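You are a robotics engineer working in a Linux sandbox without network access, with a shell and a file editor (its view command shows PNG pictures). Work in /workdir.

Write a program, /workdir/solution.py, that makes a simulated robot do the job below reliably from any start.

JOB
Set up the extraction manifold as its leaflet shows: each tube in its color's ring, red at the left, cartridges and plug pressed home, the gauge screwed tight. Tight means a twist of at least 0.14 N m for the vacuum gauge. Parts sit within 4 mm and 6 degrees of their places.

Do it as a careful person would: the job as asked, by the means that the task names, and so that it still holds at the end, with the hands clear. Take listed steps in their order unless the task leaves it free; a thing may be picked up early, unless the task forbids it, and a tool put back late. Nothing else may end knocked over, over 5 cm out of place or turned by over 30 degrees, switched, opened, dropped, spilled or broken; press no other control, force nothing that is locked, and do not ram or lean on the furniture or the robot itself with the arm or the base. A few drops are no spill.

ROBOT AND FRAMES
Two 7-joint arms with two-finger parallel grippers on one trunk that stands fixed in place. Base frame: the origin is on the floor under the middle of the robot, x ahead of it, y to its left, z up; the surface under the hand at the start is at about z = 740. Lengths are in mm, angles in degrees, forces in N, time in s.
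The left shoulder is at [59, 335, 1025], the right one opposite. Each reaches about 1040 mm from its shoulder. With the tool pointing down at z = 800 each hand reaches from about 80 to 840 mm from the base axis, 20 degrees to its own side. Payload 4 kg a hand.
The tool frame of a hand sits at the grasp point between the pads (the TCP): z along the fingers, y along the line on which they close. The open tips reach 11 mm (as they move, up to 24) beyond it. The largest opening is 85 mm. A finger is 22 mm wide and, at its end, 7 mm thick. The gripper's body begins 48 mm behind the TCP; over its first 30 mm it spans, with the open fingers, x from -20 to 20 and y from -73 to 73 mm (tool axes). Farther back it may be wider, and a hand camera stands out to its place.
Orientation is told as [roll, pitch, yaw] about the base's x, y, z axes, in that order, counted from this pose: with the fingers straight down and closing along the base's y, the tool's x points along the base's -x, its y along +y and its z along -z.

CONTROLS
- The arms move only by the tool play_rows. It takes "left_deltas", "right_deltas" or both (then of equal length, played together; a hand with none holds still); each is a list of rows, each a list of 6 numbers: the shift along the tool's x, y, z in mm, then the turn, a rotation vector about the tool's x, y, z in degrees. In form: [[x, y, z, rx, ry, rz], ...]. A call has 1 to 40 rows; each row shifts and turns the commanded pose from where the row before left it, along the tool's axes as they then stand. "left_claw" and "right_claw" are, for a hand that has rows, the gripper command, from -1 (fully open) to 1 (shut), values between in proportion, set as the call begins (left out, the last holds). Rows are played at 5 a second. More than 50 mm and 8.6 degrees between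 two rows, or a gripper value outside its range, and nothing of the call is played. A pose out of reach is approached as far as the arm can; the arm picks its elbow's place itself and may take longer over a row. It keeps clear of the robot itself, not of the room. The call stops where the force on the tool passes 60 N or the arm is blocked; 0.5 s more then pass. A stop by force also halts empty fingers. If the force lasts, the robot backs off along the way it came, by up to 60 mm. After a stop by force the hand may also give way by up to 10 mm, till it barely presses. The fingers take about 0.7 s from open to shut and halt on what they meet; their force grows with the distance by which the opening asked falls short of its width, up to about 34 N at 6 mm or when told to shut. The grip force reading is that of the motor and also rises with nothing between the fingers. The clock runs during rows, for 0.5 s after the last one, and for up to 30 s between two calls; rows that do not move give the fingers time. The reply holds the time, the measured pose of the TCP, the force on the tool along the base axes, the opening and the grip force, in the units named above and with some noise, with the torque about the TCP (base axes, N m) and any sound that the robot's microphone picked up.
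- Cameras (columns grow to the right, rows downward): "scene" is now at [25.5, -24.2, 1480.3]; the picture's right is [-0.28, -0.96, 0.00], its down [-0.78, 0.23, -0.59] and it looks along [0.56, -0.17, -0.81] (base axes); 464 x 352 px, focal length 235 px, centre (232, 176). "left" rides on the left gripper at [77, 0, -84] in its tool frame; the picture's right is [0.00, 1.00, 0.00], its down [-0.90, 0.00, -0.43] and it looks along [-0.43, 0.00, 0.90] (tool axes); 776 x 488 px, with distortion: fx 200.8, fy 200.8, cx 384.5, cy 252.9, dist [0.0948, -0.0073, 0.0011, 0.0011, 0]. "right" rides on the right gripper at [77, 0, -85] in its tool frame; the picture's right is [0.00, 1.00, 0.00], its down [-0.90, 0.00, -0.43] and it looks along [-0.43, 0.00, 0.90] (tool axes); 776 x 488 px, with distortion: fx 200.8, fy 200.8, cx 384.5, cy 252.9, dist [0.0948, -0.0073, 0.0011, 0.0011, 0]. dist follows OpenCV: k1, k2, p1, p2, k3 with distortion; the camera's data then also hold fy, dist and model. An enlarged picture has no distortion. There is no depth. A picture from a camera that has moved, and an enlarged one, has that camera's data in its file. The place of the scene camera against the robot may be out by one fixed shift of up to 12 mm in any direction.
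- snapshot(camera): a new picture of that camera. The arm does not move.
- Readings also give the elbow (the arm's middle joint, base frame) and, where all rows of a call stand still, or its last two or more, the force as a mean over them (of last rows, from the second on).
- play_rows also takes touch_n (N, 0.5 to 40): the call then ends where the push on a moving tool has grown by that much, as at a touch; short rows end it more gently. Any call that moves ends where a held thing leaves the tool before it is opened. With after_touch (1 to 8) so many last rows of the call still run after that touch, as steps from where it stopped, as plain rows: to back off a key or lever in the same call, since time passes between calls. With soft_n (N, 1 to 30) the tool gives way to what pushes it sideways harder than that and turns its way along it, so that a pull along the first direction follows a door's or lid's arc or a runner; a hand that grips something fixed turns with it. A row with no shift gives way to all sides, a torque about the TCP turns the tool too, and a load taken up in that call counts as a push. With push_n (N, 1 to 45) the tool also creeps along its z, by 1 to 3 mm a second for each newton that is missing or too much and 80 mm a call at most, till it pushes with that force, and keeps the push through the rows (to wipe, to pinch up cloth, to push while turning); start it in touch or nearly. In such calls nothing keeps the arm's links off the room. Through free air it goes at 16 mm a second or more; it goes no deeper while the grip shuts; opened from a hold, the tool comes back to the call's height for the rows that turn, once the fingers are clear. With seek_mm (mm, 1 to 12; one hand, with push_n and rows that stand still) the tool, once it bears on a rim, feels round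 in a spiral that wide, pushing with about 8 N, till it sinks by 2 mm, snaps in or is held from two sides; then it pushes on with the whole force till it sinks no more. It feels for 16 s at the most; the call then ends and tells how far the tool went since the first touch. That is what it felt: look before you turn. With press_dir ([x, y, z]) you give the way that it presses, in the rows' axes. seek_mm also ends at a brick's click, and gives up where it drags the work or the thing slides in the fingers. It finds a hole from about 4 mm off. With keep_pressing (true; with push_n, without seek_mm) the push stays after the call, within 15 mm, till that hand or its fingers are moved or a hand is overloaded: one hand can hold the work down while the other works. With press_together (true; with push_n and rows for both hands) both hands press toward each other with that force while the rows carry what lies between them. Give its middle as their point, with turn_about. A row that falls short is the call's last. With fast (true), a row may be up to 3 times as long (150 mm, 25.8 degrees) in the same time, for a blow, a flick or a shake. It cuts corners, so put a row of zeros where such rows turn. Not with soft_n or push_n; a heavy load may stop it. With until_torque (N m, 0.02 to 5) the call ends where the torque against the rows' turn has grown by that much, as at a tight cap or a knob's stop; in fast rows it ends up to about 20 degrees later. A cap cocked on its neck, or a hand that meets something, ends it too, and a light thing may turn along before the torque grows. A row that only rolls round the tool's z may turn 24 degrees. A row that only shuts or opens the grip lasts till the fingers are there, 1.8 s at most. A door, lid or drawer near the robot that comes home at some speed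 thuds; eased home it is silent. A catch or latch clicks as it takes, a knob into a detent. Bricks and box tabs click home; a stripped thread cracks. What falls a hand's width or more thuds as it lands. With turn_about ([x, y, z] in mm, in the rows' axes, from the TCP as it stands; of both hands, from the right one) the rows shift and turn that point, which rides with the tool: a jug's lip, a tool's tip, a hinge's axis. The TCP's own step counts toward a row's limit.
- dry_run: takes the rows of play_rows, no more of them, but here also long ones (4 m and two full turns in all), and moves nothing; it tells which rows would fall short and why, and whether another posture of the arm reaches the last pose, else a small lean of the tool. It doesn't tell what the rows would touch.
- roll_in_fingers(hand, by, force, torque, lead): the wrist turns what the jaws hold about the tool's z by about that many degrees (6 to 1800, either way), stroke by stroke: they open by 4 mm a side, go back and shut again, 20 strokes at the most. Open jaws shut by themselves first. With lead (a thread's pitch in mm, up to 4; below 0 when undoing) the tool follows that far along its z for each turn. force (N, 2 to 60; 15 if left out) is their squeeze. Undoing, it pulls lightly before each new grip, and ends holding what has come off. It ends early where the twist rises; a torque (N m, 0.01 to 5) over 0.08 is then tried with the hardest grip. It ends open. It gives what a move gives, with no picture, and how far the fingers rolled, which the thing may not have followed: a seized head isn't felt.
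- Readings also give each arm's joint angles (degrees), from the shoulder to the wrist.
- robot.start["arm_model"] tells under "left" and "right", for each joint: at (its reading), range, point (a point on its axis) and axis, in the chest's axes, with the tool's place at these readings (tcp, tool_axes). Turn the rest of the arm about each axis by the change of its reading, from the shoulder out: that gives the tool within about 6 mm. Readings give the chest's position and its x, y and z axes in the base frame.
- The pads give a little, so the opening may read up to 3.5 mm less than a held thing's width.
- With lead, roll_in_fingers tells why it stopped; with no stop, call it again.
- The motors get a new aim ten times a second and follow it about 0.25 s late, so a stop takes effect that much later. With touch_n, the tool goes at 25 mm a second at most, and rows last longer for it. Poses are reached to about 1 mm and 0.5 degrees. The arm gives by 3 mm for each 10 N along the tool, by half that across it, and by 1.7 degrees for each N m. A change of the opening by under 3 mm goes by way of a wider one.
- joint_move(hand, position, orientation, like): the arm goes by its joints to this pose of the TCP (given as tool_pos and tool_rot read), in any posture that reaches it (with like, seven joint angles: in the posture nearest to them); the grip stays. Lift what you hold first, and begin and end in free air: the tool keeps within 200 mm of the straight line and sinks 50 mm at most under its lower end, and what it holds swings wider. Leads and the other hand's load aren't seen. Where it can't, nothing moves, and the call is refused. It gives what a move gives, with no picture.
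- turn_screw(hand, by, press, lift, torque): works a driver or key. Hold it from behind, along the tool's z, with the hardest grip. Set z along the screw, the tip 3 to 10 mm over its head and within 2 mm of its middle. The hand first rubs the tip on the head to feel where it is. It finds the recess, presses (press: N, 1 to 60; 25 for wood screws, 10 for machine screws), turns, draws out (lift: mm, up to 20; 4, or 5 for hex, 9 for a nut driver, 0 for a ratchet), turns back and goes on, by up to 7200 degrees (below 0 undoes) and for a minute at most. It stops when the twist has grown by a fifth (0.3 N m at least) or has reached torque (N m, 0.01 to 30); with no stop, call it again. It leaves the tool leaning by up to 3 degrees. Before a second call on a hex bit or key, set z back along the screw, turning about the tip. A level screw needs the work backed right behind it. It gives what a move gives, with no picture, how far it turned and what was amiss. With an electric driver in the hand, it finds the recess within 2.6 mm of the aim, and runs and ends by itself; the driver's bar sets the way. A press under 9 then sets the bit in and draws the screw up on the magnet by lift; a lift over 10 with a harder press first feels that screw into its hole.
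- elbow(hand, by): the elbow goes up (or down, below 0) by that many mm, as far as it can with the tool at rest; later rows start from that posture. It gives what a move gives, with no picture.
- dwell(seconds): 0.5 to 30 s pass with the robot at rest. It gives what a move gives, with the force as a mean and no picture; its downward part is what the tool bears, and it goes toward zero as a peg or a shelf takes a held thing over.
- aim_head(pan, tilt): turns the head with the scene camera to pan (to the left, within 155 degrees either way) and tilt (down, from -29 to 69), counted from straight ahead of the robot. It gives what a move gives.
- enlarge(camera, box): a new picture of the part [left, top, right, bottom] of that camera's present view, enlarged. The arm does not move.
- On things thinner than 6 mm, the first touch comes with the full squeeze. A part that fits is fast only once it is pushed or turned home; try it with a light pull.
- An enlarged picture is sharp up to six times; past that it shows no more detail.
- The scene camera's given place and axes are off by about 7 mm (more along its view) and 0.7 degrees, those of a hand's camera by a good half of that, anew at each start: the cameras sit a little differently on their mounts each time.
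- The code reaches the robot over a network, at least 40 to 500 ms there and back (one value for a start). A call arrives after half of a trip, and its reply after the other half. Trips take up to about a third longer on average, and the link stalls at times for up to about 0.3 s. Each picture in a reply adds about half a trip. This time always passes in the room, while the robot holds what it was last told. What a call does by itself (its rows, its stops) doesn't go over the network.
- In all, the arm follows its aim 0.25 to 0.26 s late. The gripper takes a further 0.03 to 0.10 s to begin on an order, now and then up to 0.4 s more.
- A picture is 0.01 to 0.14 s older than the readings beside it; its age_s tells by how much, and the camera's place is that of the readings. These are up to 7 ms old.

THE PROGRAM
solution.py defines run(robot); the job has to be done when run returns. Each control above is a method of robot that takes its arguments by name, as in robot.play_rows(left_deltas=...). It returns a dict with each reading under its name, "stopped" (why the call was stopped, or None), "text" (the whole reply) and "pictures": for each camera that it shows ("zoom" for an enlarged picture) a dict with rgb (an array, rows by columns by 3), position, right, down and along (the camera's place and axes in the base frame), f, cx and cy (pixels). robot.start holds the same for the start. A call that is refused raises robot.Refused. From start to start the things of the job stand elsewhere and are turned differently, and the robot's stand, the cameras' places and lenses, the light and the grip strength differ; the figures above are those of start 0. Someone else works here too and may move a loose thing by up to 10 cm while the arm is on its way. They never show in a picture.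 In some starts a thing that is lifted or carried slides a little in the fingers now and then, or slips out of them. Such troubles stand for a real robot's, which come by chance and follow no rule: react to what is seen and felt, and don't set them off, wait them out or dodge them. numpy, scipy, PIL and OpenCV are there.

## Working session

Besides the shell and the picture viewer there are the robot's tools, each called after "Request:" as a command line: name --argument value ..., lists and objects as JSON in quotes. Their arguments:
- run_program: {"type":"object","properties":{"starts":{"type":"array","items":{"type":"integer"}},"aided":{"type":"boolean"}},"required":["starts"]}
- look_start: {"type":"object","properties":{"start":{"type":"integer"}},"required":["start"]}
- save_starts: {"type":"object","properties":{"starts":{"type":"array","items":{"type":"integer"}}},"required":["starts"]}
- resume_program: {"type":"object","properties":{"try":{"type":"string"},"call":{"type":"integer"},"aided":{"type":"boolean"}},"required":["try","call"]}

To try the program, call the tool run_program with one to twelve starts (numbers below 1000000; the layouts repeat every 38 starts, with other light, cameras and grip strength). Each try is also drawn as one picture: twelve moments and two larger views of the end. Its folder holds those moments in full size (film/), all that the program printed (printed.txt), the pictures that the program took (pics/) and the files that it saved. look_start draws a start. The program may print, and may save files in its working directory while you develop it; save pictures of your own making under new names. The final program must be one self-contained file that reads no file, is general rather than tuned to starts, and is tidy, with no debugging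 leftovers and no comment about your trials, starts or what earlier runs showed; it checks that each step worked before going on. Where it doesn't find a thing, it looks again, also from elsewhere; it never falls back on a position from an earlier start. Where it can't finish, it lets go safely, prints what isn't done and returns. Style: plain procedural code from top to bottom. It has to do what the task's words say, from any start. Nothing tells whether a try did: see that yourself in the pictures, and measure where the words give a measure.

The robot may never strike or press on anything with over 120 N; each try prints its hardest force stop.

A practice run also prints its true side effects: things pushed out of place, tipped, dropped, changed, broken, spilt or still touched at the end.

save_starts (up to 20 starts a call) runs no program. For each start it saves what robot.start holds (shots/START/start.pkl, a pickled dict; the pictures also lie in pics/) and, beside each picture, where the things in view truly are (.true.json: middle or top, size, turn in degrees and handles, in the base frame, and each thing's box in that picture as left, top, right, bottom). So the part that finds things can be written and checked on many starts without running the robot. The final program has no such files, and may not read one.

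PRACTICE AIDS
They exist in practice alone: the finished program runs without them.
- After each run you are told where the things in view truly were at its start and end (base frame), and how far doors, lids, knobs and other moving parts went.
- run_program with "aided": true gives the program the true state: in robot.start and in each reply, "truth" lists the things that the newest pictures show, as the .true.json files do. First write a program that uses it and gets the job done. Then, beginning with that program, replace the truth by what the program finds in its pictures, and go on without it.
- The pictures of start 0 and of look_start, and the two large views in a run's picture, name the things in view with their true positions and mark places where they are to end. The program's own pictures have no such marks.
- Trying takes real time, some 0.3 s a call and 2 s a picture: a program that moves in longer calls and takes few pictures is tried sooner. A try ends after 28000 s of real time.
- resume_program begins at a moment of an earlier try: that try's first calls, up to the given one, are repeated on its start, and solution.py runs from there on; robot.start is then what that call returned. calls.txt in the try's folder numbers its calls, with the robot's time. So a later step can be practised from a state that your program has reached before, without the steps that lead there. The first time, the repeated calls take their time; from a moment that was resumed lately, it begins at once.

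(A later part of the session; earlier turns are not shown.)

```bash
cd /workdir; cat src/10_head.py; cat src/40_arm.py; cat src/20_models.py
```

```text
"""Sets up the solid phase extraction manifold as its leaflet shows.

Order of work: the rack into the tank (red ring away from the valve block), the four tubes, the lid,
the four cartridges, the vent plug in the rear port, the vacuum gauge in the front port.
Things are found by fitting outline models to the hand cameras' pictures. Grips and paths are
chosen against a model of the arms and the bench. Lengths are in mm, poses are 4 x 4 matrices.
"""
import functools
import itertools
import time  # dev

import cv2
import numpy as np
from scipy.ndimage import map_coordinates
from scipy.spatial.transform import Rotation

TABLE = 740.0
HANDS = ("left", "right")
UP = np.array([0.0, 0.0, 1.0])
FINGERS_DOWN = np.diag([-1.0, 1.0, -1.0, 1.0])

state = {}      # the robot, its newest readings, its arms and cameras, what it holds and what is done
things = {}     # name -> pose


class Setback(Exception):
    """A step did not work out; it may be tried again."""


# ---------------------------------------------------------------- poses

def shift(x=0.0, y=0.0, z=0.0):
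    x, y, z = np.broadcast_arrays(x, y, z)
    pose = np.tile(np.eye(4), x.shape + (1, 1))
    pose[..., :3, 3] = np.stack([x, y, z], -1)
    return pose


def turn(axis, degrees):
    angle = np.radians(np.asarray(degrees, float))
    i, j = {"x": (1, 2), "y": (2, 0), "z": (0, 1)}[axis]
    pose = np.tile(np.eye(4), angle.shape + (1, 1))
    pose[..., i, i] = pose[..., j, j] = np.cos(angle)
    pose[..., j, i] = np.sin(angle)
    pose[..., i, j] = -np.sin(angle)
    return pose


def nudge(step):
    """The pose of a shift (mm) and a rotation vector (degrees)."""
    pose = shift(*step[:3])
    pose[:3, :3] = cv2.Rodrigues(np.radians(np.array(step[3:6], float)))[0]
    return pose


def step_between(a, b):
    change = inverse(a) @ b
    return np.r_[change[:3, 3], Rotation.from_matrix(change[:3, :3]).as_rotvec(degrees=True)]


def carry(pose, points):
    return np.asarray(points, float) @ np.swapaxes(pose[..., :3, :3], -1, -2) + pose[..., None, :3, 3]


def spot(pose, x=0.0, y=0.0, z=0.0):
    return pose[..., :3, :3] @ np.array([x, y, z]) + pose[..., :3, 3]


def norm(v):
    return np.linalg.norm(v, axis=-1)


def unit(v):
    return v / (norm(v)[..., None] + 1e-9)


def dot(a, b):
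    return (a * b).sum(-1)


def yaw_of(pose):
    return np.degrees(np.arctan2(pose[1, 0], pose[0, 0]))


def tilt_of(pose):
    return np.degrees(np.arccos(np.clip(pose[..., 2, 2], -1, 1)))


def along(origin, axis):
    """A pose with this origin and z axis whose y axis is level."""
    heading = np.degrees(np.arctan2(axis[..., 1], axis[..., 0]))
    tilt = np.degrees(np.arccos(np.clip(axis[..., 2], -1, 1)))
    return shift(*np.moveaxis(origin, -1, 0)) @ turn("z", heading) @ turn("y", tilt)


def grid(*axes):
    return np.array(list(itertools.product(*axes)), float).T


def inverse(pose):
    return np.linalg.inv(pose)


# ---------------------------------------------------------------- the arms

JOINT_SIGNS = {"left": np.array([-1, 1, 1, 1, 1, 1, 1]), "right": np.array([1, 1, -1, 1, -1, 1, -1])}


def reading(hand, what):
    return np.array(state["reply"][f"{hand}_{what}"], float)


def tool_pose(hand):
    pose = shift(*reading(hand, "tool_pos"))
    pose[:3, :3] = Rotation.from_euler("xyz", reading(hand, "tool_rot"), degrees=True).as_matrix()
    return pose @ FINGERS_DOWN


def chain(hand, joints):
    """The tool's pose for joint readings."""
    arm = state["arm"][hand]
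    q = np.moveaxis(np.asarray(joints, float) * JOINT_SIGNS[hand], -1, 0)
    elbow = shift(*arm["shoulder"]) @ turn("z", q[0]) @ turn("y", q[1]) @ turn("z", q[2]) @ shift(z=arm["upper"])
    wrist = elbow @ turn("y", q[3]) @ turn("z", q[4]) @ shift(z=arm["fore"])
    return wrist @ turn("y", q[5]) @ turn("z", q[6] + arm["roll"]) @ shift(z=arm["hand"])


def learn_arms(start):
    state["arm"] = {}
    for hand in HANDS:
        model = start["arm_model"][hand]
        points = np.array(model["point"]) @ np.array(start["chest axes"]) + start["chest position"]
        arm = state["arm"][hand] = {
            "shoulder": points[1], "upper": norm(points[3] - points[1]), "fore": norm(points[5] - points[3]),
            "hand": norm(np.array(model["tcp"]) - model["point"][5]), "range": np.array(model["range"]), "roll": 0.0}
        arm["roll"] = yaw_of(inverse(chain(hand, reading(hand, "joint angles"))) @ tool_pose(hand))


def postures(hand, tools):
    """Joint readings for tool poses, for several places of the elbow, with a cost for each."""
    arm = state["arm"][hand]
    side = 1 if hand == "left" else -1
    swing = np.array([-30, -15, 0, 15, 30, 45, 60])
    reach = spot(tools, z=-arm["hand"]) - arm["shoulder"]
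    span, ahead = norm(reach), unit(reach)
    a, b = arm["upper"], arm["fore"]
    foot = np.clip((a * a - b * b + span * span) / (2 * span), -a, a)
    top = unit(UP - ahead * ahead[:, 2:])
    out = (np.cos(np.radians(swing))[:, None] * top[:, None]
           + side * np.sin(np.radians(swing))[:, None] * np.cross(top, ahead)[:, None])
    upper = ahead[:, None] * foot[:, None, None] + out * np.sqrt(a * a - foot * foot)[:, None, None]
    axes = along(np.zeros(3), unit(upper))
    fore = np.einsum("nkji,nkj->nki", axes[..., :3, :3], unit(reach[:, None] - upper))
    axes = axes @ along(np.zeros(3), fore)
    rest = np.swapaxes(axes, -1, -2)[..., :3, :3] @ (tools @ turn("z", -arm["roll"]))[:, None, :3, :3]
    q = np.degrees(np.stack([
        np.arctan2(upper[..., 1], upper[..., 0]), np.arccos(np.clip(upper[..., 2] / a, -1, 1)),
        np.arctan2(fore[..., 1], fore[..., 0]), np.arccos(np.clip(fore[..., 2], -1, 1)),
        np.arctan2(rest[..., 1, 2], rest[..., 0, 2]), np.arccos(np.clip(rest[..., 2, 2], -1, 1)),
        np.arctan2(rest[..., 2, 1], -rest[..., 2, 0])], -1)) * JOINT_SIGNS[hand]
    room = np.minimum(q - arm["range"][:, 0], arm["range"][:, 1] - q)
    room[..., 3] = np.minimum(q[..., 3] - 12, room[..., 3])
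    room[..., 5] = np.minimum(q[..., 5] - 18, room[..., 5])
    room[..., [4, 6]] -= 6
    cost = (np.clip(1 - room / 25, 0, None) ** 2).sum(-1) * 3 + ((swing - 10) / 40) ** 2
    cost += (q[..., 0] / 90) ** 4 + (q[..., 2] / 110) ** 4
    elbow, wrist = (arm["shoulder"] + upper)[..., :2], (arm["shoulder"] + reach)[:, None, :2]
    off_trunk = np.minimum(np.minimum(norm(elbow), norm(elbow + wrist) / 2) - 210, norm(wrist) - 260)
    cost += 2 * np.exp(-off_trunk.clip(0) / 30)
    return q, np.where((room.min(-1) > 6) & (upper[..., 2] > 60) & (off_trunk > 0), cost, np.inf)


def solve_arm(hand, stations):
    """The best posture for each run of tool poses (runs, stations, 4, 4): joints at each station, and cost."""
    runs, count = stations.shape[:2]
    q, cost = postures(hand, stations.reshape(-1, 4, 4))
    q, cost = q.reshape(runs, count, -1, 7), cost.reshape(runs, count, -1).max(1)
    if count > 1:
        cost[np.abs(np.diff(q, axis=1)).max((1, 3)) > 50] = np.inf
    best = cost.argmin(1)
    return q[np.arange(runs), :, best], cost[np.arange(runs), best]



# ---------------------------------------------------------------- the things

HUES = {"red": (190, 50, 45), "yellow": (200, 160, 50), "green": (50, 130, 70), "blue": (50, 80, 160),
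        "teal": (40, 100, 125), "purple": (110, 70, 150)}
SHADES = [*HUES, "light", "dark", "glass"]
RING_COLOURS = ("red", "yellow", "green", "blue")
ROW = (-57.0, -19.0, 19.0, 57.0)        # rings of the rack and ports of the lid, along their length
PLUG_PORT, GAUGE_PORT = (134.0, 26.0), (134.0, -26.0)
WIDE_SOCKETS = [(x, y) for x in (-24.2, 21.8) for y in (-92.4, -48.4, -4.4, 39.6)]
SMALL_SOCKETS = [(-24.2, 89.5), (24.8, 89.5)]


def samples(shade, x, y, z, radius, angle, spun=1, upright=0, out=(1, 0), face=(0, 0), back=(0, 0), limit=0.1):
    """Points of an outline at which a shade falls off towards `out`, one row each.

    A point lies at `radius` and `angle` from (x, y, z); a spun one counts its angle from the viewer's side.
    Directions are (radial, axial). A point shows when `face` looks at the viewer and `back` does not.
    """
    limit = limit if any(face) else -1
    columns = (x, y, z, radius, np.radians(angle), spun, upright, *out, *face, *back, limit, SHADES.index(shade))
    return np.stack(np.broadcast_arrays(*columns), -1).reshape(-1, len(columns)).astype(float)


def circle(shade, radius, z, at=(0, 0), count=16, face=(0, 1), **sides):
    return samples(shade, *at, z, radius, (np.arange(count) + 0.5) * 360 / count, face=face, **sides)


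def flanks(shade, radius, low, high, at=(0, 0), count=4, **sides):
    heights = low + (high - low) * (np.arange(count) + 0.5) / count
    return samples(shade, *at, heights, radius, np.array([[-90], [90]]), upright=1, **sides)


def corner(shade, radius, z, end, at=(0, 0), count=16):
    """The edge of a cylinder's upper (1) or lower (-1) end, where it stands against the background."""
    return np.vstack([circle(shade, radius, z, at, count, out=(1, end), face=face, back=back, limit=0)
                      for face, back in (((0, end), (1, 0)), ((1, 0), (0, end)))])


def band(shade, radius, low, high, count):
    rims = [circle(shade, radius, z, count=20, out=(0, end), face=(1, 0)) for z, end in ((low, -1), (high, 1))]
    return np.vstack([flanks(shade, radius, low, high, count=count), *rims])


def frame(shade, x0, x1, half, z, sides="ends long", step=14, **facing):
    """The edges of a level rectangle."""
    rows = []
    facing = {"face": (0, 1), "spun": 0} | facing
    if "long" in sides:
        xs = np.arange(x0 + 5, x1 - 4, step)
        rows += [samples(shade, xs, sign * half, z, 0, 90 * sign, **facing) for sign in (-1, 1)]
    ys = np.linspace(5 - half, half - 5, int(2 * half / step) + 2)
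    rows += [samples(shade, x, ys, z, 0, angle, **facing)
             for x, angle, side in ((x0, 180, "first"), (x1, 0, "last")) if side in sides or "ends" in sides]
    return np.vstack(rows)


def block(x0, x1, half, low, high, y=0.0):
    """A solid: its middle (x, y), its bottom and top, its half lengths and the radius that rounds it."""
    return [(x0 + x1) / 2, y, low, high, (x1 - x0) / 2, half, 0]


def drum(radius, low, high, at=(0, 0)):
    return [*at, low, high, 0, 0, radius]


def tank_kind(*rim):
    return {
        "outline": np.vstack([
            *rim, frame("dark", 112, 154, 40, 35.4, "long last", 9, back=(1, 0)),
            frame("teal", -103.5, 157.7, 42.7, 4.7, face=(1, 0), out=(1, -1), limit=0),
            *[circle("yellow", 9.5, 48.5, port, back=(1, 0)) for port in (PLUG_PORT, GAUGE_PORT)],
            *[circle("yellow", 3.6, 46.8, port, out=(-1, 0)) for port in (PLUG_PORT, GAUGE_PORT)]]),
        "marks": [("yellow", 6, (*port, 48)) for port in (PLUG_PORT, GAUGE_PORT)], "clear": 0.8,
        "solids": np.array([
            block(-104, 158, 43, 0, 12), block(100, 154, 40, 0, 40), block(154, 176, 5, 21, 33),
            block(-100, 100, 2.5, 0, 97, 34.5), block(-100, 100, 2.5, 0, 97, -34.5), block(-100, -95, 37, 0, 97),
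            block(95, 100, 37, 0, 97), drum(9, 40, 49, PLUG_PORT), drum(9, 40, 49, GAUGE_PORT)])}


def tube_kind(colour, x, *foot):
    return {
        "outline": np.vstack([band(colour, 7.9, 52.6, 69.6, 6), flanks("dark", 8, 8, 48, count=3),
                              corner("dark", 8, 75.5, 1, count=8), *foot]),
        "marks": [(colour, 6, 61, 6, 6)], "clear": 0.62, "solids": np.array([drum(8, 0, 75)]), "length": 75,
        "holds": [(45, 75, 8)], "base": "rack", "seats": [(x, 0, 4)], "mouth": 41, "slack": 3, "rise": 115}


TUBE_FOOT = [flanks("glass", 7.5, 0, 36, count=5), corner("glass", 7.5, 2.5, -1, count=32)]

# outline, marks: what a thing looks like, and the patches by which it is first noticed
# clear:          the share of the outline that a clear picture bears out
# length, holds:  round parts only; their origin is the lower end, and they may be held at (bottom, top, radius)
# base, seats:    the thing it goes into, and where
# mouth, slack:   how far above its seat it enters, and how far above it a stop still counts as home
# rise:           from what height above its seat it is clear of its neighbours
KINDS = {
    "leaflet": {"solids": np.array([block(-120, 310, 480, -300, 2, -270)])},
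    "tank": tank_kind(frame("dark", -99, 99, 36, 96.2), frame("dark", -95.1, 95.1, 32.1, 96.2, out=(-1, 0))),
    "covered tank": tank_kind(),
    "holder": {
        "outline": np.vstack([*[circle("light", 14.1, 30.7, at, 12) for at in WIDE_SOCKETS],
                              *[circle("light", 10, 18.6, at, 12) for at in SMALL_SOCKETS],
                              frame("dark", -45, 45, 113.2, 1.6)]),
        "marks": [("dark", 5, (*at, 30)) for at in WIDE_SOCKETS] + [("dark", 5, (*at, 18)) for at in SMALL_SOCKETS],
        "clear": 0.67,
        "solids": np.array([block(-44, 44, 112, 0, 5), *[drum(14, 5, 32, at) for at in WIDE_SOCKETS],
                            *[drum(10, 5, 20, at) for at in SMALL_SOCKETS]])},
    "rack": {
        "outline": np.vstack([circle(colour, radius, 45.9, (x, 0), out=(out, 0))
                              for colour, x in zip(RING_COLOURS, ROW) for radius, out in ((15.3, 1), (11, -1))]),
        "marks": [(colour, 11, (x, 0, 46)) for colour, x in zip(RING_COLOURS, ROW)], "clear": 0.9,
        "solids": np.array([block(-92, 92, 29, 0, 4), block(-81, 81, 22, 0, 46),
                            block(-86, -80, 12, 0, 80), block(80, 86, 12, 0, 80)]),
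        "base": "tank", "seats": [(0, 0, 14)], "mouth": 83, "slack": 5, "rise": 115},
    "lid": {
        "outline": np.vstack([
            *[part for x in ROW for part in (corner("teal", 7, 52.2, 1, (x, 0)), corner("teal", 6.5, 42.7, -1, (x, 0)),
                                             flanks("teal", 6.5, 43, 52, (x, 0), 1))],
            frame("light", -99.8, 99.8, 36.8, 26.8, back=(1, 0)),
            frame("light", -99.8, 99.8, 36.8, 20.5, face=(1, 0), out=(1, -1), limit=0)]),
        "marks": [("teal", 5, (x, 0, 49)) for x in ROW[:2]], "clear": 0.83,
        "solids": np.array([block(-95, 95, 32, 0, 20), block(-100, 100, 37, 20, 27.5), block(-82, 82, 13, 27.5, 42),
                            *[drum(7.5, 42, 54, (x, 0)) for x in ROW]]),
        "base": "tank", "seats": [(0, 0, 77)], "mouth": 20, "slack": 6, "rise": 55},
    **{f"{colour} tube": tube_kind(colour, x) for colour, x in zip(RING_COLOURS, ROW)},
    **{f"held {colour} tube": tube_kind(colour, x, *TUBE_FOOT) for colour, x in zip(RING_COLOURS, ROW)},
    "cartridge": {
        "outline": np.vstack([
            band("purple", 7.5, 49.4, 54.4, 3), flanks("light", 7.2, 14, 70, count=8), corner("light", 11, 74.7, 1),
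            circle("light", 11, 74.7, limit=0.5), circle("light", 6.4, 74.7, count=12, out=(-1, 0), limit=0.5),
            flanks("light", 1.9, 1, 9, count=3), corner("light", 1.2, 0, -1, count=6)]),
        "marks": [("purple", 4, 52, 6.5, 8)], "clear": 0.55,
        "solids": np.array([drum(2, 0, 10), drum(7.8, 10, 72.5), drum(11, 72.5, 75)]), "length": 75,
        "holds": [(14, 72.5, 7.8), (72.5, 75, 11)],
        "base": "lid", "seats": [(x, 0, 43.5) for x in ROW], "mouth": 10.5, "slack": 1.5, "rise": 110},
    "plug": {
        "outline": np.vstack([flanks("red", 7.4, 10, 25), corner("red", 7.5, 26.9, 1), corner("red", 7, 7.9, -1),
                              flanks("red", 3.8, 1, 6, count=3, face=(0, -1), limit=-0.4)]),
        "marks": [("red", 6, 18, 0, 6)], "clear": 0.72,
        "solids": np.array([drum(4, 0, 9), drum(8, 9, 29)]), "length": 29, "holds": [(9, 28, 8)],
        "base": "tank", "seats": [(*PLUG_PORT, 41.5)], "mouth": 7.5, "slack": 1.5, "rise": 60},
    "gauge": {
        "outline": np.vstack([
            circle("light", 18.3, 35.3, count=24, limit=0.2), flanks("dark", 20.2, 20, 34),
            corner("dark", 20.3, 35.3, 1, count=24), corner("dark", 19.6, 17.8, -1, count=24),
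            flanks("yellow", 3.7, 1, 8, count=3, face=(0, -1), limit=-0.4),
            flanks("yellow", 7, 10, 16, count=3, face=(0, -1), limit=-0.3)]),
        "marks": [("light", 11, 36, 0, 14), ("dark", 12, 27, 0, 8), ("yellow", 5, 9, 0, 7)], "clear": 0.72,
        "solids": np.array([drum(4, 0, 9), drum(8, 9, 18), drum(20, 18, 36)]), "length": 36,
        "holds": [(18, 36, 20)],
        "base": "tank", "seats": [(*GAUGE_PORT, 46.5)], "mouth": 4, "slack": 1.8, "rise": 60},
}
SPINS = turn("z", np.arange(0, 360, 15))
LARGE = ("tank", "holder", "rack", "lid")
ROUND = (*[colour + " tube" for colour in RING_COLOURS], *[f"cartridge {k}" for k in (1, 2, 3, 4)], "plug", "gauge")


def kind_of(name):
    if name == "tank" and is_placed("lid"):
        return "covered tank"
    return name.rstrip(" 1234")


def is_placed(name):
    return name in state["placed"]


def under_lid(name):
    return is_placed("lid") and is_placed(name) and (name == "rack" or "tube" in name)


def middle(kind, pose):
    """The middle of the well-seen end of a round part, or the origin of a large thing."""
    return spot(pose, z=KINDS[kind].get("length", 0) * 0.68)


def lowest_point(kind, poses):
    """The height of a round part's lowest point."""
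    solids, rise = KINDS[kind]["solids"], poses[..., 2, 2, None]
    ends = np.minimum(solids[:, 2] * rise, solids[:, 3] * rise) - solids[:, 6] * np.sqrt(1 - np.minimum(rise ** 2, 1))
    return poses[..., 2, 3] + ends.min(-1)


def hulls(kind):
    """For each solid of a thing, points whose hull it is."""
    ring = np.c_[np.cos(np.arange(8) * np.pi / 4), np.sin(np.arange(8) * np.pi / 4)]
    return [np.array([(*((x, y) + np.sign(way.round(3)) * (half_x, half_y) + way * radius), z)
                      for way in ring for z in (low, high)])
            for x, y, low, high, half_x, half_y, radius in KINDS[kind]["solids"]]


def spine(kind):
    """Balls (x, y, z, radius) along the axis of a round part."""
    return np.array([(0, 0, z, radius) for *_, low, high, _, _, radius in KINDS[kind]["solids"]
                     for z in np.arange(low + 1, high, 4)])


def gap_to(solids, points):
    """How far points are from the nearest of some solids."""
    flat = np.maximum(np.abs(points[..., None, :2] - solids[:, :2]) - solids[:, 4:6], 0)
    side = np.hypot(flat[..., 0], flat[..., 1]) - solids[:, 6]
    rise = np.maximum(solids[:, 2] - points[..., None, 2], points[..., None, 2] - solids[:, 3])
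    return (np.hypot(np.maximum(side, 0), np.maximum(rise, 0)) + np.minimum(np.maximum(side, rise), 0)).min(-1)


def clearance(poses, balls, without=(), most=25.0):
    """For each pose, the least gap between balls (x, y, z, radius) that ride on it and the known things."""
    points = carry(poses, balls[..., :3])
    radii = np.broadcast_to(balls[..., 3], points.shape[:-1])
    gaps = np.full(radii.shape, most)
    for name, pose in things.items():
        if name not in without and name != state["held"]:
            corners = np.vstack(hulls(kind_of(name)))
            local = carry(inverse(pose), points)
            near = np.maximum(corners.min(0) - local, local - corners.max(0)).max(-1) < radii + most
            gaps[near] = np.minimum(gaps[near], gap_to(KINDS[kind_of(name)]["solids"], local[near]) - radii[near])
    return gaps.min(-1)


def spun(kind, poses):
    """The poses, each followed by those that the thing's symmetry makes the same."""
    turns = {"rack": SPINS[:1], "lid": SPINS[::12]}.get(kind, SPINS)
    return (np.reshape(poses, (-1, 1, 4, 4)) @ turns).reshape(-1, 4, 4)


def free_seats(name):
    """The seats that other things have left for this one, with all its spins."""
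    kind = kind_of(name)
    seats = things[KINDS[kind]["base"]] @ shift(*np.transpose(KINDS[kind]["seats"]))
    taken = [spot(things[other]) for other in state["placed"] if other != name and kind_of(other) == kind]
    return spun(kind, [seat for seat in seats if all(norm(spot(seat) - at) > 15 for at in taken)])


def seat_under(name, pose):
    """The seat in which a thing sits if it has this pose, or None."""
    kind, base = kind_of(name), KINDS[kind_of(name)].get("base")
    if base in things and (base == "tank" or is_placed(base)):
        for seat in free_seats(name):
            x, y, z = middle(kind, pose) - middle(kind, seat)
            straight = tilt_of(pose) < 9 if name in ROUND else norm(step_between(seat, pose)[3:]) < 4
            if np.hypot(x, y) < 5.5 and -8 < z < 3.2 and straight:
                return seat
    return None
```

```bash
cd /workdir; cat src/30_vision.py
```

```text
# ---------------------------------------------------------------- seeing

FLAT = np.array([50, 50, 0.05, 0.02, 0.02, 20])     # the freedom of a thing that stays at its height and tilt
LOOSE = np.array([50, 50, 50, 30, 30, 30])


def shade_maps(rgb):
    """One map for each shade, white-balanced on the greys, scaled so that a clear edge is a step of about 1."""
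    image = cv2.GaussianBlur(rgb.astype(np.float32), (0, 0), 0.8) + 10
    for spread in (0.3, 0.12):
        tints = (image / image.mean(2, keepdims=True))[::4, ::4]
        greys = tints[np.ptp(tints, axis=2) < spread]
        if len(greys) > 100:
            image /= np.median(greys, axis=0)
    light = image.mean(2)
    chroma = (image - light[..., None]) / (light[..., None] + 25)
    maps = []
    for rgb in HUES.values():
        hue = unit(np.array(rgb) - np.mean(rgb))
        maps.append(np.maximum(chroma @ hue - 1.5 * np.abs(chroma @ np.cross(hue, unit(np.ones(3)))), 0) / 0.15)
    glass = cv2.GaussianBlur(chroma[..., 1] - chroma[..., 0], (0, 0), 1.0) / 0.04
    return np.array([*maps, np.log(light) / 0.2, -np.log(light) / 0.2, glass], np.float32)


def new_view(hand, picture):
    camera = shift(*picture["position"])
    camera[:3, :3] = Rotation.from_matrix(np.array([picture[k] for k in ("right", "down", "along")]).T).as_matrix()
    return {"hand": hand, "camera": camera, "f": picture["f"], "centre": np.array([picture["cx"], picture["cy"]]) - 0.5,
            "maps": shade_maps(picture["rgb"]), "hidden": np.zeros(picture["rgb"].shape[:2], np.uint8), "spots": {}}


def camera_of(view):
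    return view["camera"] @ state["mount"][view["hand"]]


def project(view, points):
    """Pixels of points, their depth, and whether they are in the picture."""
    local = (points - spot(camera_of(view))) @ camera_of(view)[:3, :3]
    depth = np.maximum(local[..., 2], 1)
    pixels = local[..., :2] / depth[..., None] * view["f"] + view["centre"]
    inside = (depth > 30) & (pixels > 3).all(-1) & (pixels < np.array(view["maps"].shape[:0:-1]) - 4).all(-1)
    return pixels, depth, inside


def covered(view, bodies):
    """The view without what lies behind these convex bodies, each given by its points."""
    hidden = view["hidden"].copy()
    for points in bodies:
        cv2.fillConvexPoly(hidden, cv2.convexHull(project(view, points)[0].clip(-5000, 5000).astype(np.int32)), 1)
    return view | {"hidden": cv2.dilate(hidden, np.ones((7, 7), np.uint8))}


def trace(outline, pose, view):
    """An outline as a view would show it: points, pixels, pixel normals, pixels per mm, and two masks."""
    x, y, z, radius, angle, spun, upright = outline.T[:7]
    eye = spot(inverse(pose) @ camera_of(view))[..., None, :]
    angle = angle + spun * np.arctan2(eye[..., 1] - y, eye[..., 0] - x)
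    radial = np.stack([np.cos(angle), np.sin(angle), 0 * angle], -1)
    local = outline[:, :3] + radius[:, None] * radial
    out, face, back = (outline[:, k, None] * radial + outline[:, k + 1, None] * UP for k in (7, 9, 11))
    sight = unit(eye - local)
    across = np.cross(np.where(upright[:, None] > 0, UP, np.cross(UP, radial)), sight)
    facing = (dot(face, sight) > outline[:, 13]) & (dot(back, sight) <= 0) & (norm(across) > 0.3)
    across = across * np.sign(dot(across, out))[..., None] @ np.swapaxes(pose[..., :3, :3], -1, -2)
    points = carry(pose, local)
    pixels, depth, inside = project(view, points)
    column, row = np.moveaxis((pixels * inside[..., None]).astype(int), -1, 0)
    shown = facing & inside & (view["hidden"][row, column] == 0)
    return points, pixels, unit(across @ camera_of(view)[:3, :2]), view["f"] / depth, facing, shown


def rough_match(outline, poses, view, reach=2.5):
    """For each pose, the share of the outline that lies within `reach` of a fitting edge, and the share in view."""
    _, pixels, normals, scale, facing, shown = trace(outline, poses, view)
    ends = np.rint(pixels + np.multiply.outer([-reach, reach], normals * scale[..., None])).astype(int)
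    height, width = view["maps"].shape[1:]
    rows, columns = ends[..., 1].clip(0, height - 1), ends[..., 0].clip(0, width - 1)
    inner, outer = view["maps"][outline[:, 14].astype(int), rows, columns]
    count = np.maximum(facing.sum(-1), 1)
    return (np.clip(inner - outer, -0.5, 1) * shown).sum(-1) / count, shown.sum(-1) / count


def find_edges(outline, pose, view, reach):
    """The edges of the picture that lie within `reach` mm of an outline."""
    points, pixels, normals, scale, facing, shown = trace(outline, pose, view)
    pixels, normals, shade = pixels[shown], normals[shown], outline[shown, 14]
    span = np.maximum(reach * scale[shown], 2.5)
    offsets = span[:, None] * np.linspace(-1, 1, 21)

    def level(gap):
        at = pixels[:, None] + (offsets + gap)[..., None] * normals[:, None]
        return map_coordinates(view["maps"], [shade[:, None] + 0 * offsets, at[..., 1], at[..., 0]],
                               order=1, mode="nearest")

    gap = np.clip(0.5 * scale[shown], 1.2, 2.5)[:, None]
    fall = level(-gap) - level(gap)
    crests = fall[:, 1:-1] * (fall[:, 1:-1] >= np.maximum(fall[:, :-2], fall[:, 2:]))
    best = (np.sqrt(np.maximum(crests, 0)) * np.exp(-0.7 * np.linspace(-0.9, 0.9, 19) ** 2)).argmax(1) + 1
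    before, peak, after = (fall[np.arange(len(best)), best + k] for k in (-1, 0, 1))
    fine = np.clip(0.5 * (before - after) / np.minimum(before - 2 * peak + after, -1e-6), -1, 1)
    offset = (best + fine - 10) / 10 * span
    weight = np.clip(peak / 0.6, 0, 1) * (peak >= np.maximum(before, after))
    return {"local": carry(inverse(pose), points[shown]), "pixels": pixels + offset[:, None] * normals,
            "normals": normals, "weight": weight, "share": shown.sum() / max(facing.sum(), 1),
            "hits": weight * np.exp(-(offset / np.maximum(scale[shown], 1.0) / 1.2) ** 2)}


def match(kind, pose, views):
    """How well the views bear out this pose (about 1 for a clear sight), and in how many views' worth the thing is."""
    edges = [find_edges(KINDS[kind]["outline"], pose, view, 2.0) for view in views]
    hits = sum(e["share"] * e["hits"].mean() for e in edges if e["share"])
    seen = sum(e["share"] for e in edges)
    return hits / max(seen, 0.3) / KINDS[kind]["clear"], seen


def edge_equations(edges, pose, pivot, view, reach):
    """Weighted pixel errors of the edges, and how they change as the thing moves about `pivot` or the camera moves."""
    camera = camera_of(view)
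    points = carry(pose, edges["local"])
    pixels, depth, _ = project(view, points)
    error = dot(edges["pixels"] - pixels, edges["normals"])
    slant = -dot(edges["normals"], pixels - view["centre"]) / view["f"]
    pull = np.c_[edges["normals"], slant] * (view["f"] / depth)[:, None] @ camera[:3, :3].T
    noise = np.maximum(0.25 * view["f"] / depth, 0.5)
    weight = edges["weight"] / noise / np.sqrt(1 + (error / (0.8 * reach * noise)) ** 2) ** 1.5
    by_thing, by_camera = (np.c_[pull @ axes[:3, :3], np.radians(np.cross(points - spot(axes), pull)) @ axes[:3, :3]]
                           for axes in (pivot, camera))
    return error * weight, by_thing * weight[:, None], -by_camera * weight[:, None]


def fit(kind, pose, views, freedom, reaches=(4, 2.5, 1.5, 1), pivot=None):
    """Moves a pose onto the views' edges. `freedom` is the doubt in mm and degrees along and about a pivot's axes."""
    pivot = shift(*middle(kind, pose)) if pivot is None else pivot
    rest, step = inverse(pivot) @ pose, np.zeros(6)
    stiffness = np.diag(1 / np.square(freedom))
    for reach in reaches:
        found = [(find_edges(KINDS[kind]["outline"], pose, view, reach), view) for view in views]
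        for _ in range(3):
            parts = [edge_equations(e, pose, pivot @ shift(*step[:3]), view, reach) for e, view in found]
            errors, slopes = (np.concatenate([part[k] for part in parts]) for k in (0, 1))
            step += np.linalg.solve(slopes.T @ slopes + stiffness, slopes.T @ errors - stiffness @ step)
            pose = pivot @ nudge(step) @ rest
    return pose


def end_for_end(kind, pose, views):
    """The pose of a round part, or, if it lies and the views prefer that, the one turned about its mark."""
    if not 45 < tilt_of(pose) < 135:
        return pose
    mark = shift(z=KINDS[kind]["marks"][0][2])
    turned = fit(kind, pose @ mark @ turn("y", 180) @ inverse(mark), views, np.array([2, 2, 2, 5, 5, 5]))
    return turned if match(kind, turned, views)[0] > match(kind, pose, views)[0] + 0.03 else pose


def spot_map(view, shade, size):
    """How much each pixel looks like the middle of a patch of this shade and size."""
    if (shade, size) not in view["spots"]:
        sigma = size * view["f"] / (spot(view["camera"])[2] - TABLE - 20)
        image = cv2.resize(view["maps"][SHADES.index(shade)], None, fx=0.5, fy=0.5, interpolation=cv2.INTER_AREA)
        view["spots"][shade, size] = (cv2.GaussianBlur(image, (0, 0), sigma / 2)
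                                      - cv2.GaussianBlur(image, (0, 0), sigma * 1.2))
    return view["spots"][shade, size]


def spot_rays(view, shade, size, most):
    """The rays to the strongest patches on the bench, each scaled to fall by 1."""
    image = spot_map(view, shade, size)
    rows, columns = np.nonzero((image >= cv2.dilate(image, np.ones((7, 7)))) & (image > 0.05))
    pixels = np.c_[columns, rows][np.argsort(-image[rows, columns])] * 2 + 0.5
    rays = np.c_[(pixels - view["centre"]) / view["f"], np.ones(len(pixels))] @ camera_of(view)[:3, :3].T
    rays = rays[rays[:, 2] < -0.2]
    rays = rays / -rays[:, 2:]
    eye = spot(camera_of(view))
    return rays[on_bench(eye + rays * (eye[2] - TABLE - 40))][:most]


def on_bench(points):
    ahead = carry(inverse(things["leaflet"]), points)
    before_leaflet = (ahead[..., 2] > 2) | (ahead[..., 1] > 210)
    return (points[..., 0] > 220) & (np.abs(points[..., 1] + 80) < 620) & before_leaflet


def distinct(poses, scores, most, apart):
    """Numbers of the best poses, no two of which put the origin and the tips of their axes within `apart`."""
    tips = carry(poses, np.vstack([np.zeros(3), 50 * np.eye(3)]))
    picked, scores = [], scores.copy()
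    while len(picked) < most and len(scores) and scores.max() > 0:
        picked.append(scores.argmax())
        scores[norm(tips - tips[picked[-1]]).max(1) < apart] = 0
    return picked


def search_flat(kind, view, freedom):
    """The best pose in one view for a thing that stands on the table, and how well it matches."""
    outline, eye = KINDS[kind]["outline"], spot(camera_of(view))
    poses = []
    for shade, size, anchor in KINDS[kind]["marks"]:
        points = eye + spot_rays(view, shade, size, 7) * (eye[2] - TABLE - anchor[2])
        poses.append(shift(*points.T)[:, None] @ turn("z", np.arange(0, 360, 3)) @ shift(*-np.array(anchor)))
    poses = np.concatenate(poses).reshape(-1, 4, 4)
    poses = poses[np.argsort(-rough_match(outline[::5], poses, view, 3.5)[0])[:300]]
    fits = [fit(kind, pose, [view], freedom, (6, 4, 2.5, 1.5))
            for pose in poses[distinct(poses, rough_match(outline, poses, view, 3.0)[0], 4, 8)]]
    scores = [np.prod(match(kind, pose, [view])) for pose in fits]
    return (fits[np.argmax(scores)], max(scores)) if fits else (None, 0)


def search_large(kind, views, freedom=FLAT):
    """The pose on the table that most views agree on, and those views, each with the pose that it shows."""
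    found = [(*search_flat(kind, view, freedom), view) for view in views]
    found = [item for item in found if item[1] > 0.3]
    if not found:
        return None, []
    support = [own + sum(score for other, score, _ in found if norm(spot(other) - spot(pose)) < 25)
               for pose, own, _ in found]
    best, agreeing = found[np.argmax(support)][0], []
    for pose, _, view in found:
        pose = pose @ turn("z", 180 * (kind == "lid" and pose[:3, 0] @ best[:3, 0] < 0))
        if norm(spot(pose) - spot(best)) < 25 and pose[:3, 0] @ best[:3, 0] > 0.99:
            agreeing.append((view, pose))
    return shift(*spot(best)[:2], TABLE) @ turn("z", yaw_of(best)), agreeing


def resting_guesses(kind, view):
    """The likeliest poses on the table for each patch that may belong to a round part: (score, pose, ray)."""
    tilt, heading = np.concatenate([grid([tilt], np.arange(0, 360, step)) for tilt, step in (
        (0, 360), (14, 60), (32, 24), (52, 15), (70, 12), (88, 8), (105, 15), (180, 360))], 1)
    attitudes = turn("z", heading) @ turn("y", tilt)
    axes, eye = attitudes[:, :3, 2], spot(camera_of(view))
    guesses = []
    for shade, size, height, radius, most in KINDS[kind]["marks"]:
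        for ray in spot_rays(view, shade, size, most):
            marks = axes * height + radius * unit(axes * (axes @ ray)[:, None] - ray)
            falls = eye[2] - TABLE + lowest_point(kind, attitudes) - marks[:, 2]
            poses = shift(*(eye + falls[:, None] * ray - marks).T) @ attitudes
            scores = rough_match(KINDS[kind]["outline"][::2], poses, view, 2.5)[0]
            guesses += [(scores[k], poses[k], ray) for k in distinct(poses, scores, 3, 30)]
    return guesses


def search_round(kind, views):
    """Poses of a round part in any attitude that the views agree on, the best first."""
    guesses = sorted((guess for view in views for guess in resting_guesses(kind, view)), key=lambda g: -g[0])[:90]
    if not guesses:
        return []
    lifts = np.arange(0, 50, 3.5)
    poses = np.array([shift(*np.outer(-ray, lifts)) @ pose for _, pose, ray in guesses])
    hits, seen = np.sum([rough_match(KINDS[kind]["outline"], poses, view, 3.0) for view in views], axis=0)
    poses, scores = poses.reshape(-1, 4, 4), (hits / (seen + 0.7) - lifts / 1000).ravel()
    fits = []
    for pose in poses[distinct(poses, scores, 24, 14)]:
        near = [view for view in views if project(view, middle(kind, pose))[2]]
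        pose = end_for_end(kind, fit(kind, pose, near, LOOSE, (4, 2.5, 1.5)), near) if near else pose
        score, seen = match(kind, pose, near)
        if lowest_point(kind, pose) > TABLE - 3 and seen > 1.2 and on_bench(middle(kind, pose)):
            fits.append((score * seen / (seen + 0.3) - 0.1 * (tilt_of(pose) > 120) + 0.1 * in_socket(pose), pose))
    log("search", kind, [(round(float(score), 2), middle(kind, pose).round().tolist()) for score, pose in sorted(fits, key=lambda item: -item[0])[:6]])  # dev
    fits = [(score - 0.3 * sum(norm(spot(pose) - spot(other)) < 10 for other in state["missed"]), pose)
            for score, pose in fits if score > 0.55]
    return [pose for _, pose in sorted(fits, key=lambda item: -item[0])]


def in_socket(pose):
    foot = carry(inverse(things.get("holder", np.eye(4))), [spot(pose)])[0]
    return tilt_of(pose) < 10 and norm(foot - np.c_[WIDE_SOCKETS, np.full(8, 5)]).min() < 5


def search_leaflet(views):
    """The leaflet leans back behind the work: first its foot, then its sides."""
    x, yaw = grid(np.arange(650, 950, 2.5), np.arange(-10, 10.1, 0.7))
    poses = shift(x, -150, TABLE + 4.5) @ turn("z", yaw) @ turn("y", -60)
    scores = sum(rough_match(frame("light", 0, 0, 260, 0, "first", 12), poses, view)[0] for view in views)
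    if scores.max() > 1:
        poses = poses[scores.argmax()] @ shift(y=np.arange(-250, 300, 2))
        scores = sum(rough_match(frame("light", 0, 200, 210, 0, "long", 10), poses, view)[0] for view in views)
        things["leaflet"] = poses[scores.argmax() if scores.max() > 0.7 else -1]


def calibrate(views):
    """Finds the large things in every view, fits their places and the cameras' mounts together, and says if it could."""
    poses, sightings = {}, []
    for kind in LARGE:
        best, agreeing = search_large(kind, views, FLAT + [0, 0, 8, 0.5, 0.5, 0])
        for view, pose in agreeing:
            poses[kind] = best
            sightings.append((kind, view, find_edges(KINDS[kind]["outline"], pose, view, 1.5)))
    names = [*HANDS, *poses]
    stiffness = np.diag(1 / np.r_[np.tile([6, 6, 6, 0.6, 0.6, 0.6], 2), np.tile(FLAT, len(poses))] ** 2)
    for reach in (30, 10, 3, 1.5, 1.5, 1, 1):
        if reach < 3:
            sightings = [(kind, view, find_edges(KINDS[kind]["outline"], poses[kind], view, reach))
                         for kind, view, _ in sightings]
        normal, gain = stiffness.copy(), np.zeros(len(stiffness))
        gain[:12] = -stiffness[:12, :12] @ np.concatenate([step_between(np.eye(4), state["mount"][h]) for h in HANDS])
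        for kind, view, edges in sightings:
            errors, by_thing, by_camera = edge_equations(edges, poses[kind], poses[kind], view, reach)
            slopes = np.zeros((len(errors), len(names), 6))
            slopes[:, names.index(kind)], slopes[:, names.index(view["hand"])] = by_thing, by_camera
            slopes = slopes.reshape(len(errors), len(gain))
            normal += slopes.T @ slopes
            gain += slopes.T @ errors
        for name, step in zip(names, np.linalg.solve(normal, gain).reshape(-1, 6)):
            if name in HANDS:
                state["mount"][name] = state["mount"][name] @ nudge(step)
            else:
                poses[name] = poses[name] @ shift(*step[:2]) @ turn("z", step[5])
    things.update(poses)
    return len(poses) > 1


def relocate(name, pose):
    """Notes a thing's new pose; what has been put into it goes along."""
    change = pose @ inverse(things.get(name, pose))
    things[name] = pose
    for other in state["placed"]:
        if KINDS[kind_of(other)]["base"] == name:
            relocate(other, change @ things[other])


def settled(kind, pose):
    """A round part's pose with its y axis level; one that stands on a flat end stands straight."""
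    axis = pose[:3, 2]
    if kind != "cartridge" and abs(axis[2]) > np.cos(np.radians(6)):
        axis = UP * np.sign(axis[2])
    return along(middle(kind, pose), axis) @ shift(*-middle(kind, np.eye(4)))


def unplace(name):
    """Notes that a thing, and so all that was put into it, is no longer in its seat."""
    if is_placed(name):
        state["placed"].remove(name)
        for other in [other for other in state["placed"] if KINDS[kind_of(other)]["base"] == name]:
            unplace(other)


def without_riders(name, pose, views):
    """The views without what the things in their seats would hide of a large thing at this pose."""
    riders = [other for other in state["placed"] if other not in (name, "rack") and not under_lid(other)]
    change = pose @ inverse(things.get(name, pose))
    bodies = [carry(change @ things[other], hull) for other in riders for hull in hulls(kind_of(other))]
    return [covered(view, bodies) for view in views] if name in LARGE else views


def find_again(name, views):
    """The pose of a thing near where it was, or of a large one anywhere on the table; None if no view shows it."""
    def fitted(guess, freedom):
        bare = without_riders(name, guess, views)
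        pose = fit(kind_of(name), guess, bare, freedom)
        pose = end_for_end(kind_of(name), pose, views) if name in ROUND else pose
        return pose, *match(kind_of(name), pose, bare)

    freedoms = [LOOSE] if name in ROUND else [FLAT] if name in ("tank", "holder") else [FLAT, LOOSE]
    fits = [fitted(things[name], freedom) for freedom in freedoms if name in things]
    if name in LARGE and all(score < 0.8 for _, score, _ in fits):
        elsewhere = search_large(kind_of(name), views)[0]
        fits += [] if elsewhere is None else [fitted(elsewhere, FLAT)]
    log("refresh", name, np.round([item[1:] for item in fits], 2).tolist())  # dev
    least = (0.45, 0.5) if name in LARGE or is_placed(name) else (0.65, 1.2)
    fits = [(score - 0.08 * (tilt_of(pose) > 0.2), pose) for pose, score, seen in fits
            if score > least[0] and seen > least[1]]
    return max(fits, key=lambda item: item[0])[1] if fits else None


def refresh(views):
    """Brings every thing, and whether it is in its seat, up to date. Returns the things that no view shows."""
    wanted = [name for name in LARGE + ROUND if name != state["held"] and not under_lid(name)]
    for name in wanted:
        pose = find_again(name, views)
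        if pose is not None: log("   ", spot(pose), "tilt %.1f" % tilt_of(pose), spot(pose) - spot(things.get(name, pose)), is_placed(name), seat_under(name, pose) is not None)  # dev
        if pose is None or seat_under(name, pose) is None:
            unplace(name)
        if pose is None:
            things.pop(name, None)
        elif name in LARGE or not is_placed(name):
            relocate(name, pose if name in LARGE else settled(kind_of(name), pose))
            note_if_seated(name)
    for kind, names in itertools.groupby([name for name in wanted if name in ROUND and name not in things], kind_of):
        names = list(names)
        for pose in search_round(kind, views):
            if names and clearance(pose, np.r_[middle(kind, np.eye(4)), 0][None]) > (1 if kind == "plug" else 3):
                things[names[0]] = settled(kind, pose)
                note_if_seated(names.pop(0))
    return [name for name in wanted if name not in things]


def note_if_seated(name):
    if not is_placed(name) and seat_under(name, things[name]) is not None:
        state["placed"].append(name)


def track(name, views):
    """Fits a thing anew to close views and returns how far it has moved. One that is gone must be searched for."""
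    kind, views = kind_of(name), without_riders(name, things[name], views)
    pose = fit(kind, things[name], views, np.array([4, 4, 0.1, 0.05, 0.05, 4]))
    score, seen = max(match(kind, pose, [view]) for view in views)
    moved = norm(middle(kind, pose) - middle(kind, things[name]))
    log("track", name, np.round([match(kind, pose, [view]) for view in views], 2).tolist(), middle(kind, pose) - middle(kind, things[name]), views[-1]["number"])  # dev
    for view in views: note_fit(view, name, pose)  # dev
    if score > 0.62:
        relocate(name, pose)
        return moved
    if name in state["doubted"] and (seen < 0.3 or score > 0.4):
        return 0
    state["doubted"].add(name)
    raise lost(f"the {name} is not where it was")


def lost(reason):
    state["stale"] = True
    return Setback(reason)


def track_held(views, tool):
    """Measures how the held thing sits in the fingers and returns how far its ends have slid; None if not seen."""
    kind = "held " * ("tube" in state["held"]) + kind_of(state["held"])
    outline, before, pads = KINDS[kind]["outline"], tool @ state["grip"], tool @ shift(z=15)
    x, z, pitch = grid(np.arange(-14, 15, 2), np.arange(-18, 22, 3), np.arange(-36, 37, 3))
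    poses = pads @ shift(x, 0, z) @ turn("y", pitch) @ inverse(pads) @ before
    scores = sum(rough_match(outline[::2], poses, view, 1.5)[0] for view in views) - (abs(x) + abs(z)) / 400
    guesses = [np.argmax(scores - 9 * (abs(pitch - near) > 5)) for near in range(-36, 37, 9)]
    fits = [fit(kind, pose, views, np.array([2, 0.3, 2, 0.3, 3, 0.3]), (2.5, 1.5, 1, 1), pads)
            for pose in (before, *poses[guesses])]
    ends = np.vstack(hulls(kind))
    slides = np.array([norm(carry(pose, ends) - carry(before, ends)).max() for pose in fits])
    evidence = np.array([sum((find_edges(outline, pose, view, 2.0)["hits"] - 0.2).sum() for view in views)
                         for pose in fits])
    best = np.argmax(evidence - np.minimum(slides / 2, 3) - slides / 15)
    log("held", kind, np.round([match(kind, fits[best], [view]) for view in views], 2).tolist(), evidence.round().astype(int), best, step_between(pads, fits[best] @ inverse(before) @ pads), views[-1]["number"])  # dev
    for view in views: note_fit(view, state["held"], fits[best])  # dev
    if max(match(kind, fits[best], [view])[0] for view in views) < 0.4:
        return None
    state["grip"] = inverse(tool) @ fits[best]
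    return slides[best]
```

```bash
cd /workdir; cat dev/lg.sh; cat dev/sum.py; cat dev/r1.py; cat dev/sh.py; cat dev/vlib.py; cat dev/devtail.py; ls runs/022_start38 runs/022_start38/pics | head -30
```

```text
# lg.sh run from to : terse log between call numbers
awk -v a=$2 -v b=$3 '/^\[/{n=substr($1,2)+0} n>=a&&n<=b' /workdir/runs/$1/log.txt | grep -v -e '^  ' -e route -e 'put cost' -e 'force on the tool changed' -e '\] refresh' -e '\]     \[' -e '\] search' -e 'side view' -e '\] stroke' | cut -c1-${4:-150}
import sys,glob,re
for d in sorted(glob.glob('/workdir/runs/%s_*'%sys.argv[1])):
    L=open(d+'/log.txt').read().splitlines()
    print('==',d.split('/')[-1],L[-1][:40],'refused',sum('REFUSED' in l for l in L),'sought',sum('sought' in l for l in L),'lowered',sum('lowered' in l for l in L),'sides',sum('side view' in l for l in L),'thud',sum('thud' in l for l in L))
    for l in L:
        if 'SETBACK' in l or 'Error' in l or 'posture' in l: print('    ',l[:110])
exec(open('/workdir/dev/vlib.py').read())
run=sys.argv[1]
D=pickle.load(open('/workdir/runs/%s/dumps.pkl'%run,'rb'))
reset(int(run.split('start')[1]))
def load(n):
    d=[d for d in D if d['number']==n][0]
    things.clear(); things.update(d['things']); state.update(d['state']); state.setdefault('missed',[]); return d
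def pics(n):
    return [f for f in sorted(glob.glob('/workdir/runs/%s/pics/*.png'%run))]
def viewof(n):
    d=load(n); k=[x['number'] for x in D].index(n)
    fs=[f for f in sorted(glob.glob('/workdir/runs/%s/pics/*zoom*.png'%run))]
    v=loadview(fs[k],d['hand']); v['number']=n
    state['reply']=dict(state['reply']); 
    h=d['hand']; state['reply'][h+'_tool_pos']=spot(d['tool']); state['reply'][h+'_tool_rot']=Rotation.from_matrix((d['tool']@FINGERS_DOWN)[:3,:3]).as_euler('xyz',degrees=True); state['reply'][h+'_gripper_width']=d['opening']
    return v,d
# sh.py run n1 n2 ... : overlays of fits, montage -> /tmp/m.png ; prints truth vs belief
exec(open('/workdir/dev/r1.py').read())
ims=[]
for a in sys.argv[2:]:
    n=int(a); v,d=viewof(n)
    items=[(("held "*("tube" in nm and nm==state["held"]))+kind_of(nm),p) for nm,p in d['fits']]
    im=overlay(v,items); cv2.putText(im,str(n),(5,20),0,0.7,(255,255,0),2); ims.append(im)
H=max(i.shape[0] for i in ims); W=max(i.shape[1] for i in ims); cols=2 if len(ims)>1 else 1
out=np.zeros((H*((len(ims)+cols-1)//cols),W*cols,3),np.uint8)
for k,i in enumerate(ims): out[k//cols*H:k//cols*H+i.shape[0],k%cols*W:k%cols*W+i.shape[1]]=i
Image.fromarray(out).save('/tmp/m.png'); print(out.shape)
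import sys,glob,json,pickle,time
sys.path.insert(0,'/workdir')
from dev.truth import truth
from PIL import Image
for f in sorted(glob.glob('/workdir/src/*.py')): exec(compile(open(f).read(),f,'exec'))
np.set_printoptions(suppress=True,precision=2,linewidth=200)
VERBOSE=[False]
def log(*a):
    if VERBOSE[0]: print(*a)
def note_fit(*a): pass
def loadview(f,hand):
    d=json.load(open(f[:-4]+'.json')); d['rgb']=np.array(Image.open(f).convert('RGB')); v=new_view(hand,d); v['rgb']=d['rgb']; v['file']=f; v['number']=0; return v
def survey_views(s): return [loadview(f,'right' if i<4 else 'left') for i,f in enumerate(sorted(glob.glob('/workdir/data/s%d/*.png'%s)))]
class Fake: pass
def reset(s=0):
    r=Fake(); r.start=pickle.load(open('/workdir/shots/%d/start.pkl'%(s%38),'rb')); begin(r)
def overlay(view,items,scale=1,dots=True):
    im=cv2.resize(view['rgb'],None,fx=scale,fy=scale,interpolation=cv2.INTER_CUBIC)
    for kind,pose in items if dots else []:
        e=find_edges(KINDS[kind]['outline'],pose,view,2.0); _,p,_,_,_,sh=trace(KINDS[kind]['outline'],pose,view)
        for u,w in zip(p[sh],e['hits']):
            good=w>.4
            cv2.circle(im,tuple(np.round(((u+.5)*scale-.5)*16).astype(int)),22,(0,255,0) if good else (255,0,255),-1,cv2.LINE_AA,4)
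    return im
def patch(view,items,centre,rad,size=260,dots=True):
    px,d,_=project(view,np.array(centre,float)); r=rad*view['f']/d; k=size/(2*r)
    M=np.array([[k,0,size/2-k*px[0]],[0,k,size/2-k*px[1]]]); im=cv2.warpAffine(view['rgb'],M,(size,size),flags=cv2.INTER_CUBIC)
    for kind,pose in items if dots else []:
        e=find_edges(KINDS[kind]['outline'],pose,view,2.0); _,p,_,_,_,sh=trace(KINDS[kind]['outline'],pose,view)
        for u,w in zip(p[sh],e['hits']):
            good=w>.4
            cv2.circle(im,tuple(np.round((M@np.r_[u,1])*16).astype(int)),20,(0,255,0) if good else (255,0,255),-1,cv2.LINE_AA,4)
    return im
STARTS=[3,6,8,12,15,17,22,26,27,30]


np.set_printoptions(suppress=True, precision=1, linewidth=220)
LOG = []
def log(*a):
    if not LOG: LOG.append(open("log.txt", "w"))
    print("[%d %.0f]" % (state.get("calls", 0), state["reply"]["t"] if "reply" in state else 0), *a, file=LOG[0], flush=True)
DUMPS = []
TRUTH = [None]
def save_dumps():
    import pickle
    pickle.dump(DUMPS, open("dumps.pkl", "wb"))
def dump(view):
    import copy
    DUMPS.append(copy.deepcopy({"number": view["number"], "hand": view["hand"], "things": things, "tool": tool_pose(view["hand"]), "opening": reading(view["hand"], "gripper_width"),
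                  "joints": reading(view["hand"], "joint angles"), "truth": TRUTH[0], "fits": [],
                  "state": {k: v for k, v in state.items() if k not in ("robot", "reply", "lens")}}))
    save_dumps()
def note_fit(view, name, pose):
    [d for d in DUMPS if d["number"] == view["number"]][0]["fits"].append((name, pose.copy()))
class Spy:
    def __init__(self, robot): self.robot = robot
    def __getattr__(self, name): return getattr(self.robot, name)
    def enlarge(self, **k):
        reply = self.robot.enlarge(**k); TRUTH[0] = reply.get("truth"); return reply
plain_run = run
def run(robot):
    import traceback
    try: plain_run(Spy(robot))
    except Exception: log(traceback.format_exc()); raise
    save_dumps()
    log("END cpu %.0f" % time.process_time(), len(state["placed"]), state["tight"])
runs/022_start38:
calls.txt
dumps.pkl
film
film.png
log.txt
pics
printed.txt
solution.py

runs/022_start38/pics:
000_left.json
000_left.png
000_right.json
000_right.png
000_scene.json
000_scene.png
003_zoom.json
003_zoom.png
006_zoom.json
006_zoom.png
008_zoom.json
008_zoom.png
011_zoom.json
011_zoom.png
015_zoom.json
015_zoom.png
018_zoom.json
018_zoom.png
021_zoom.json
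```

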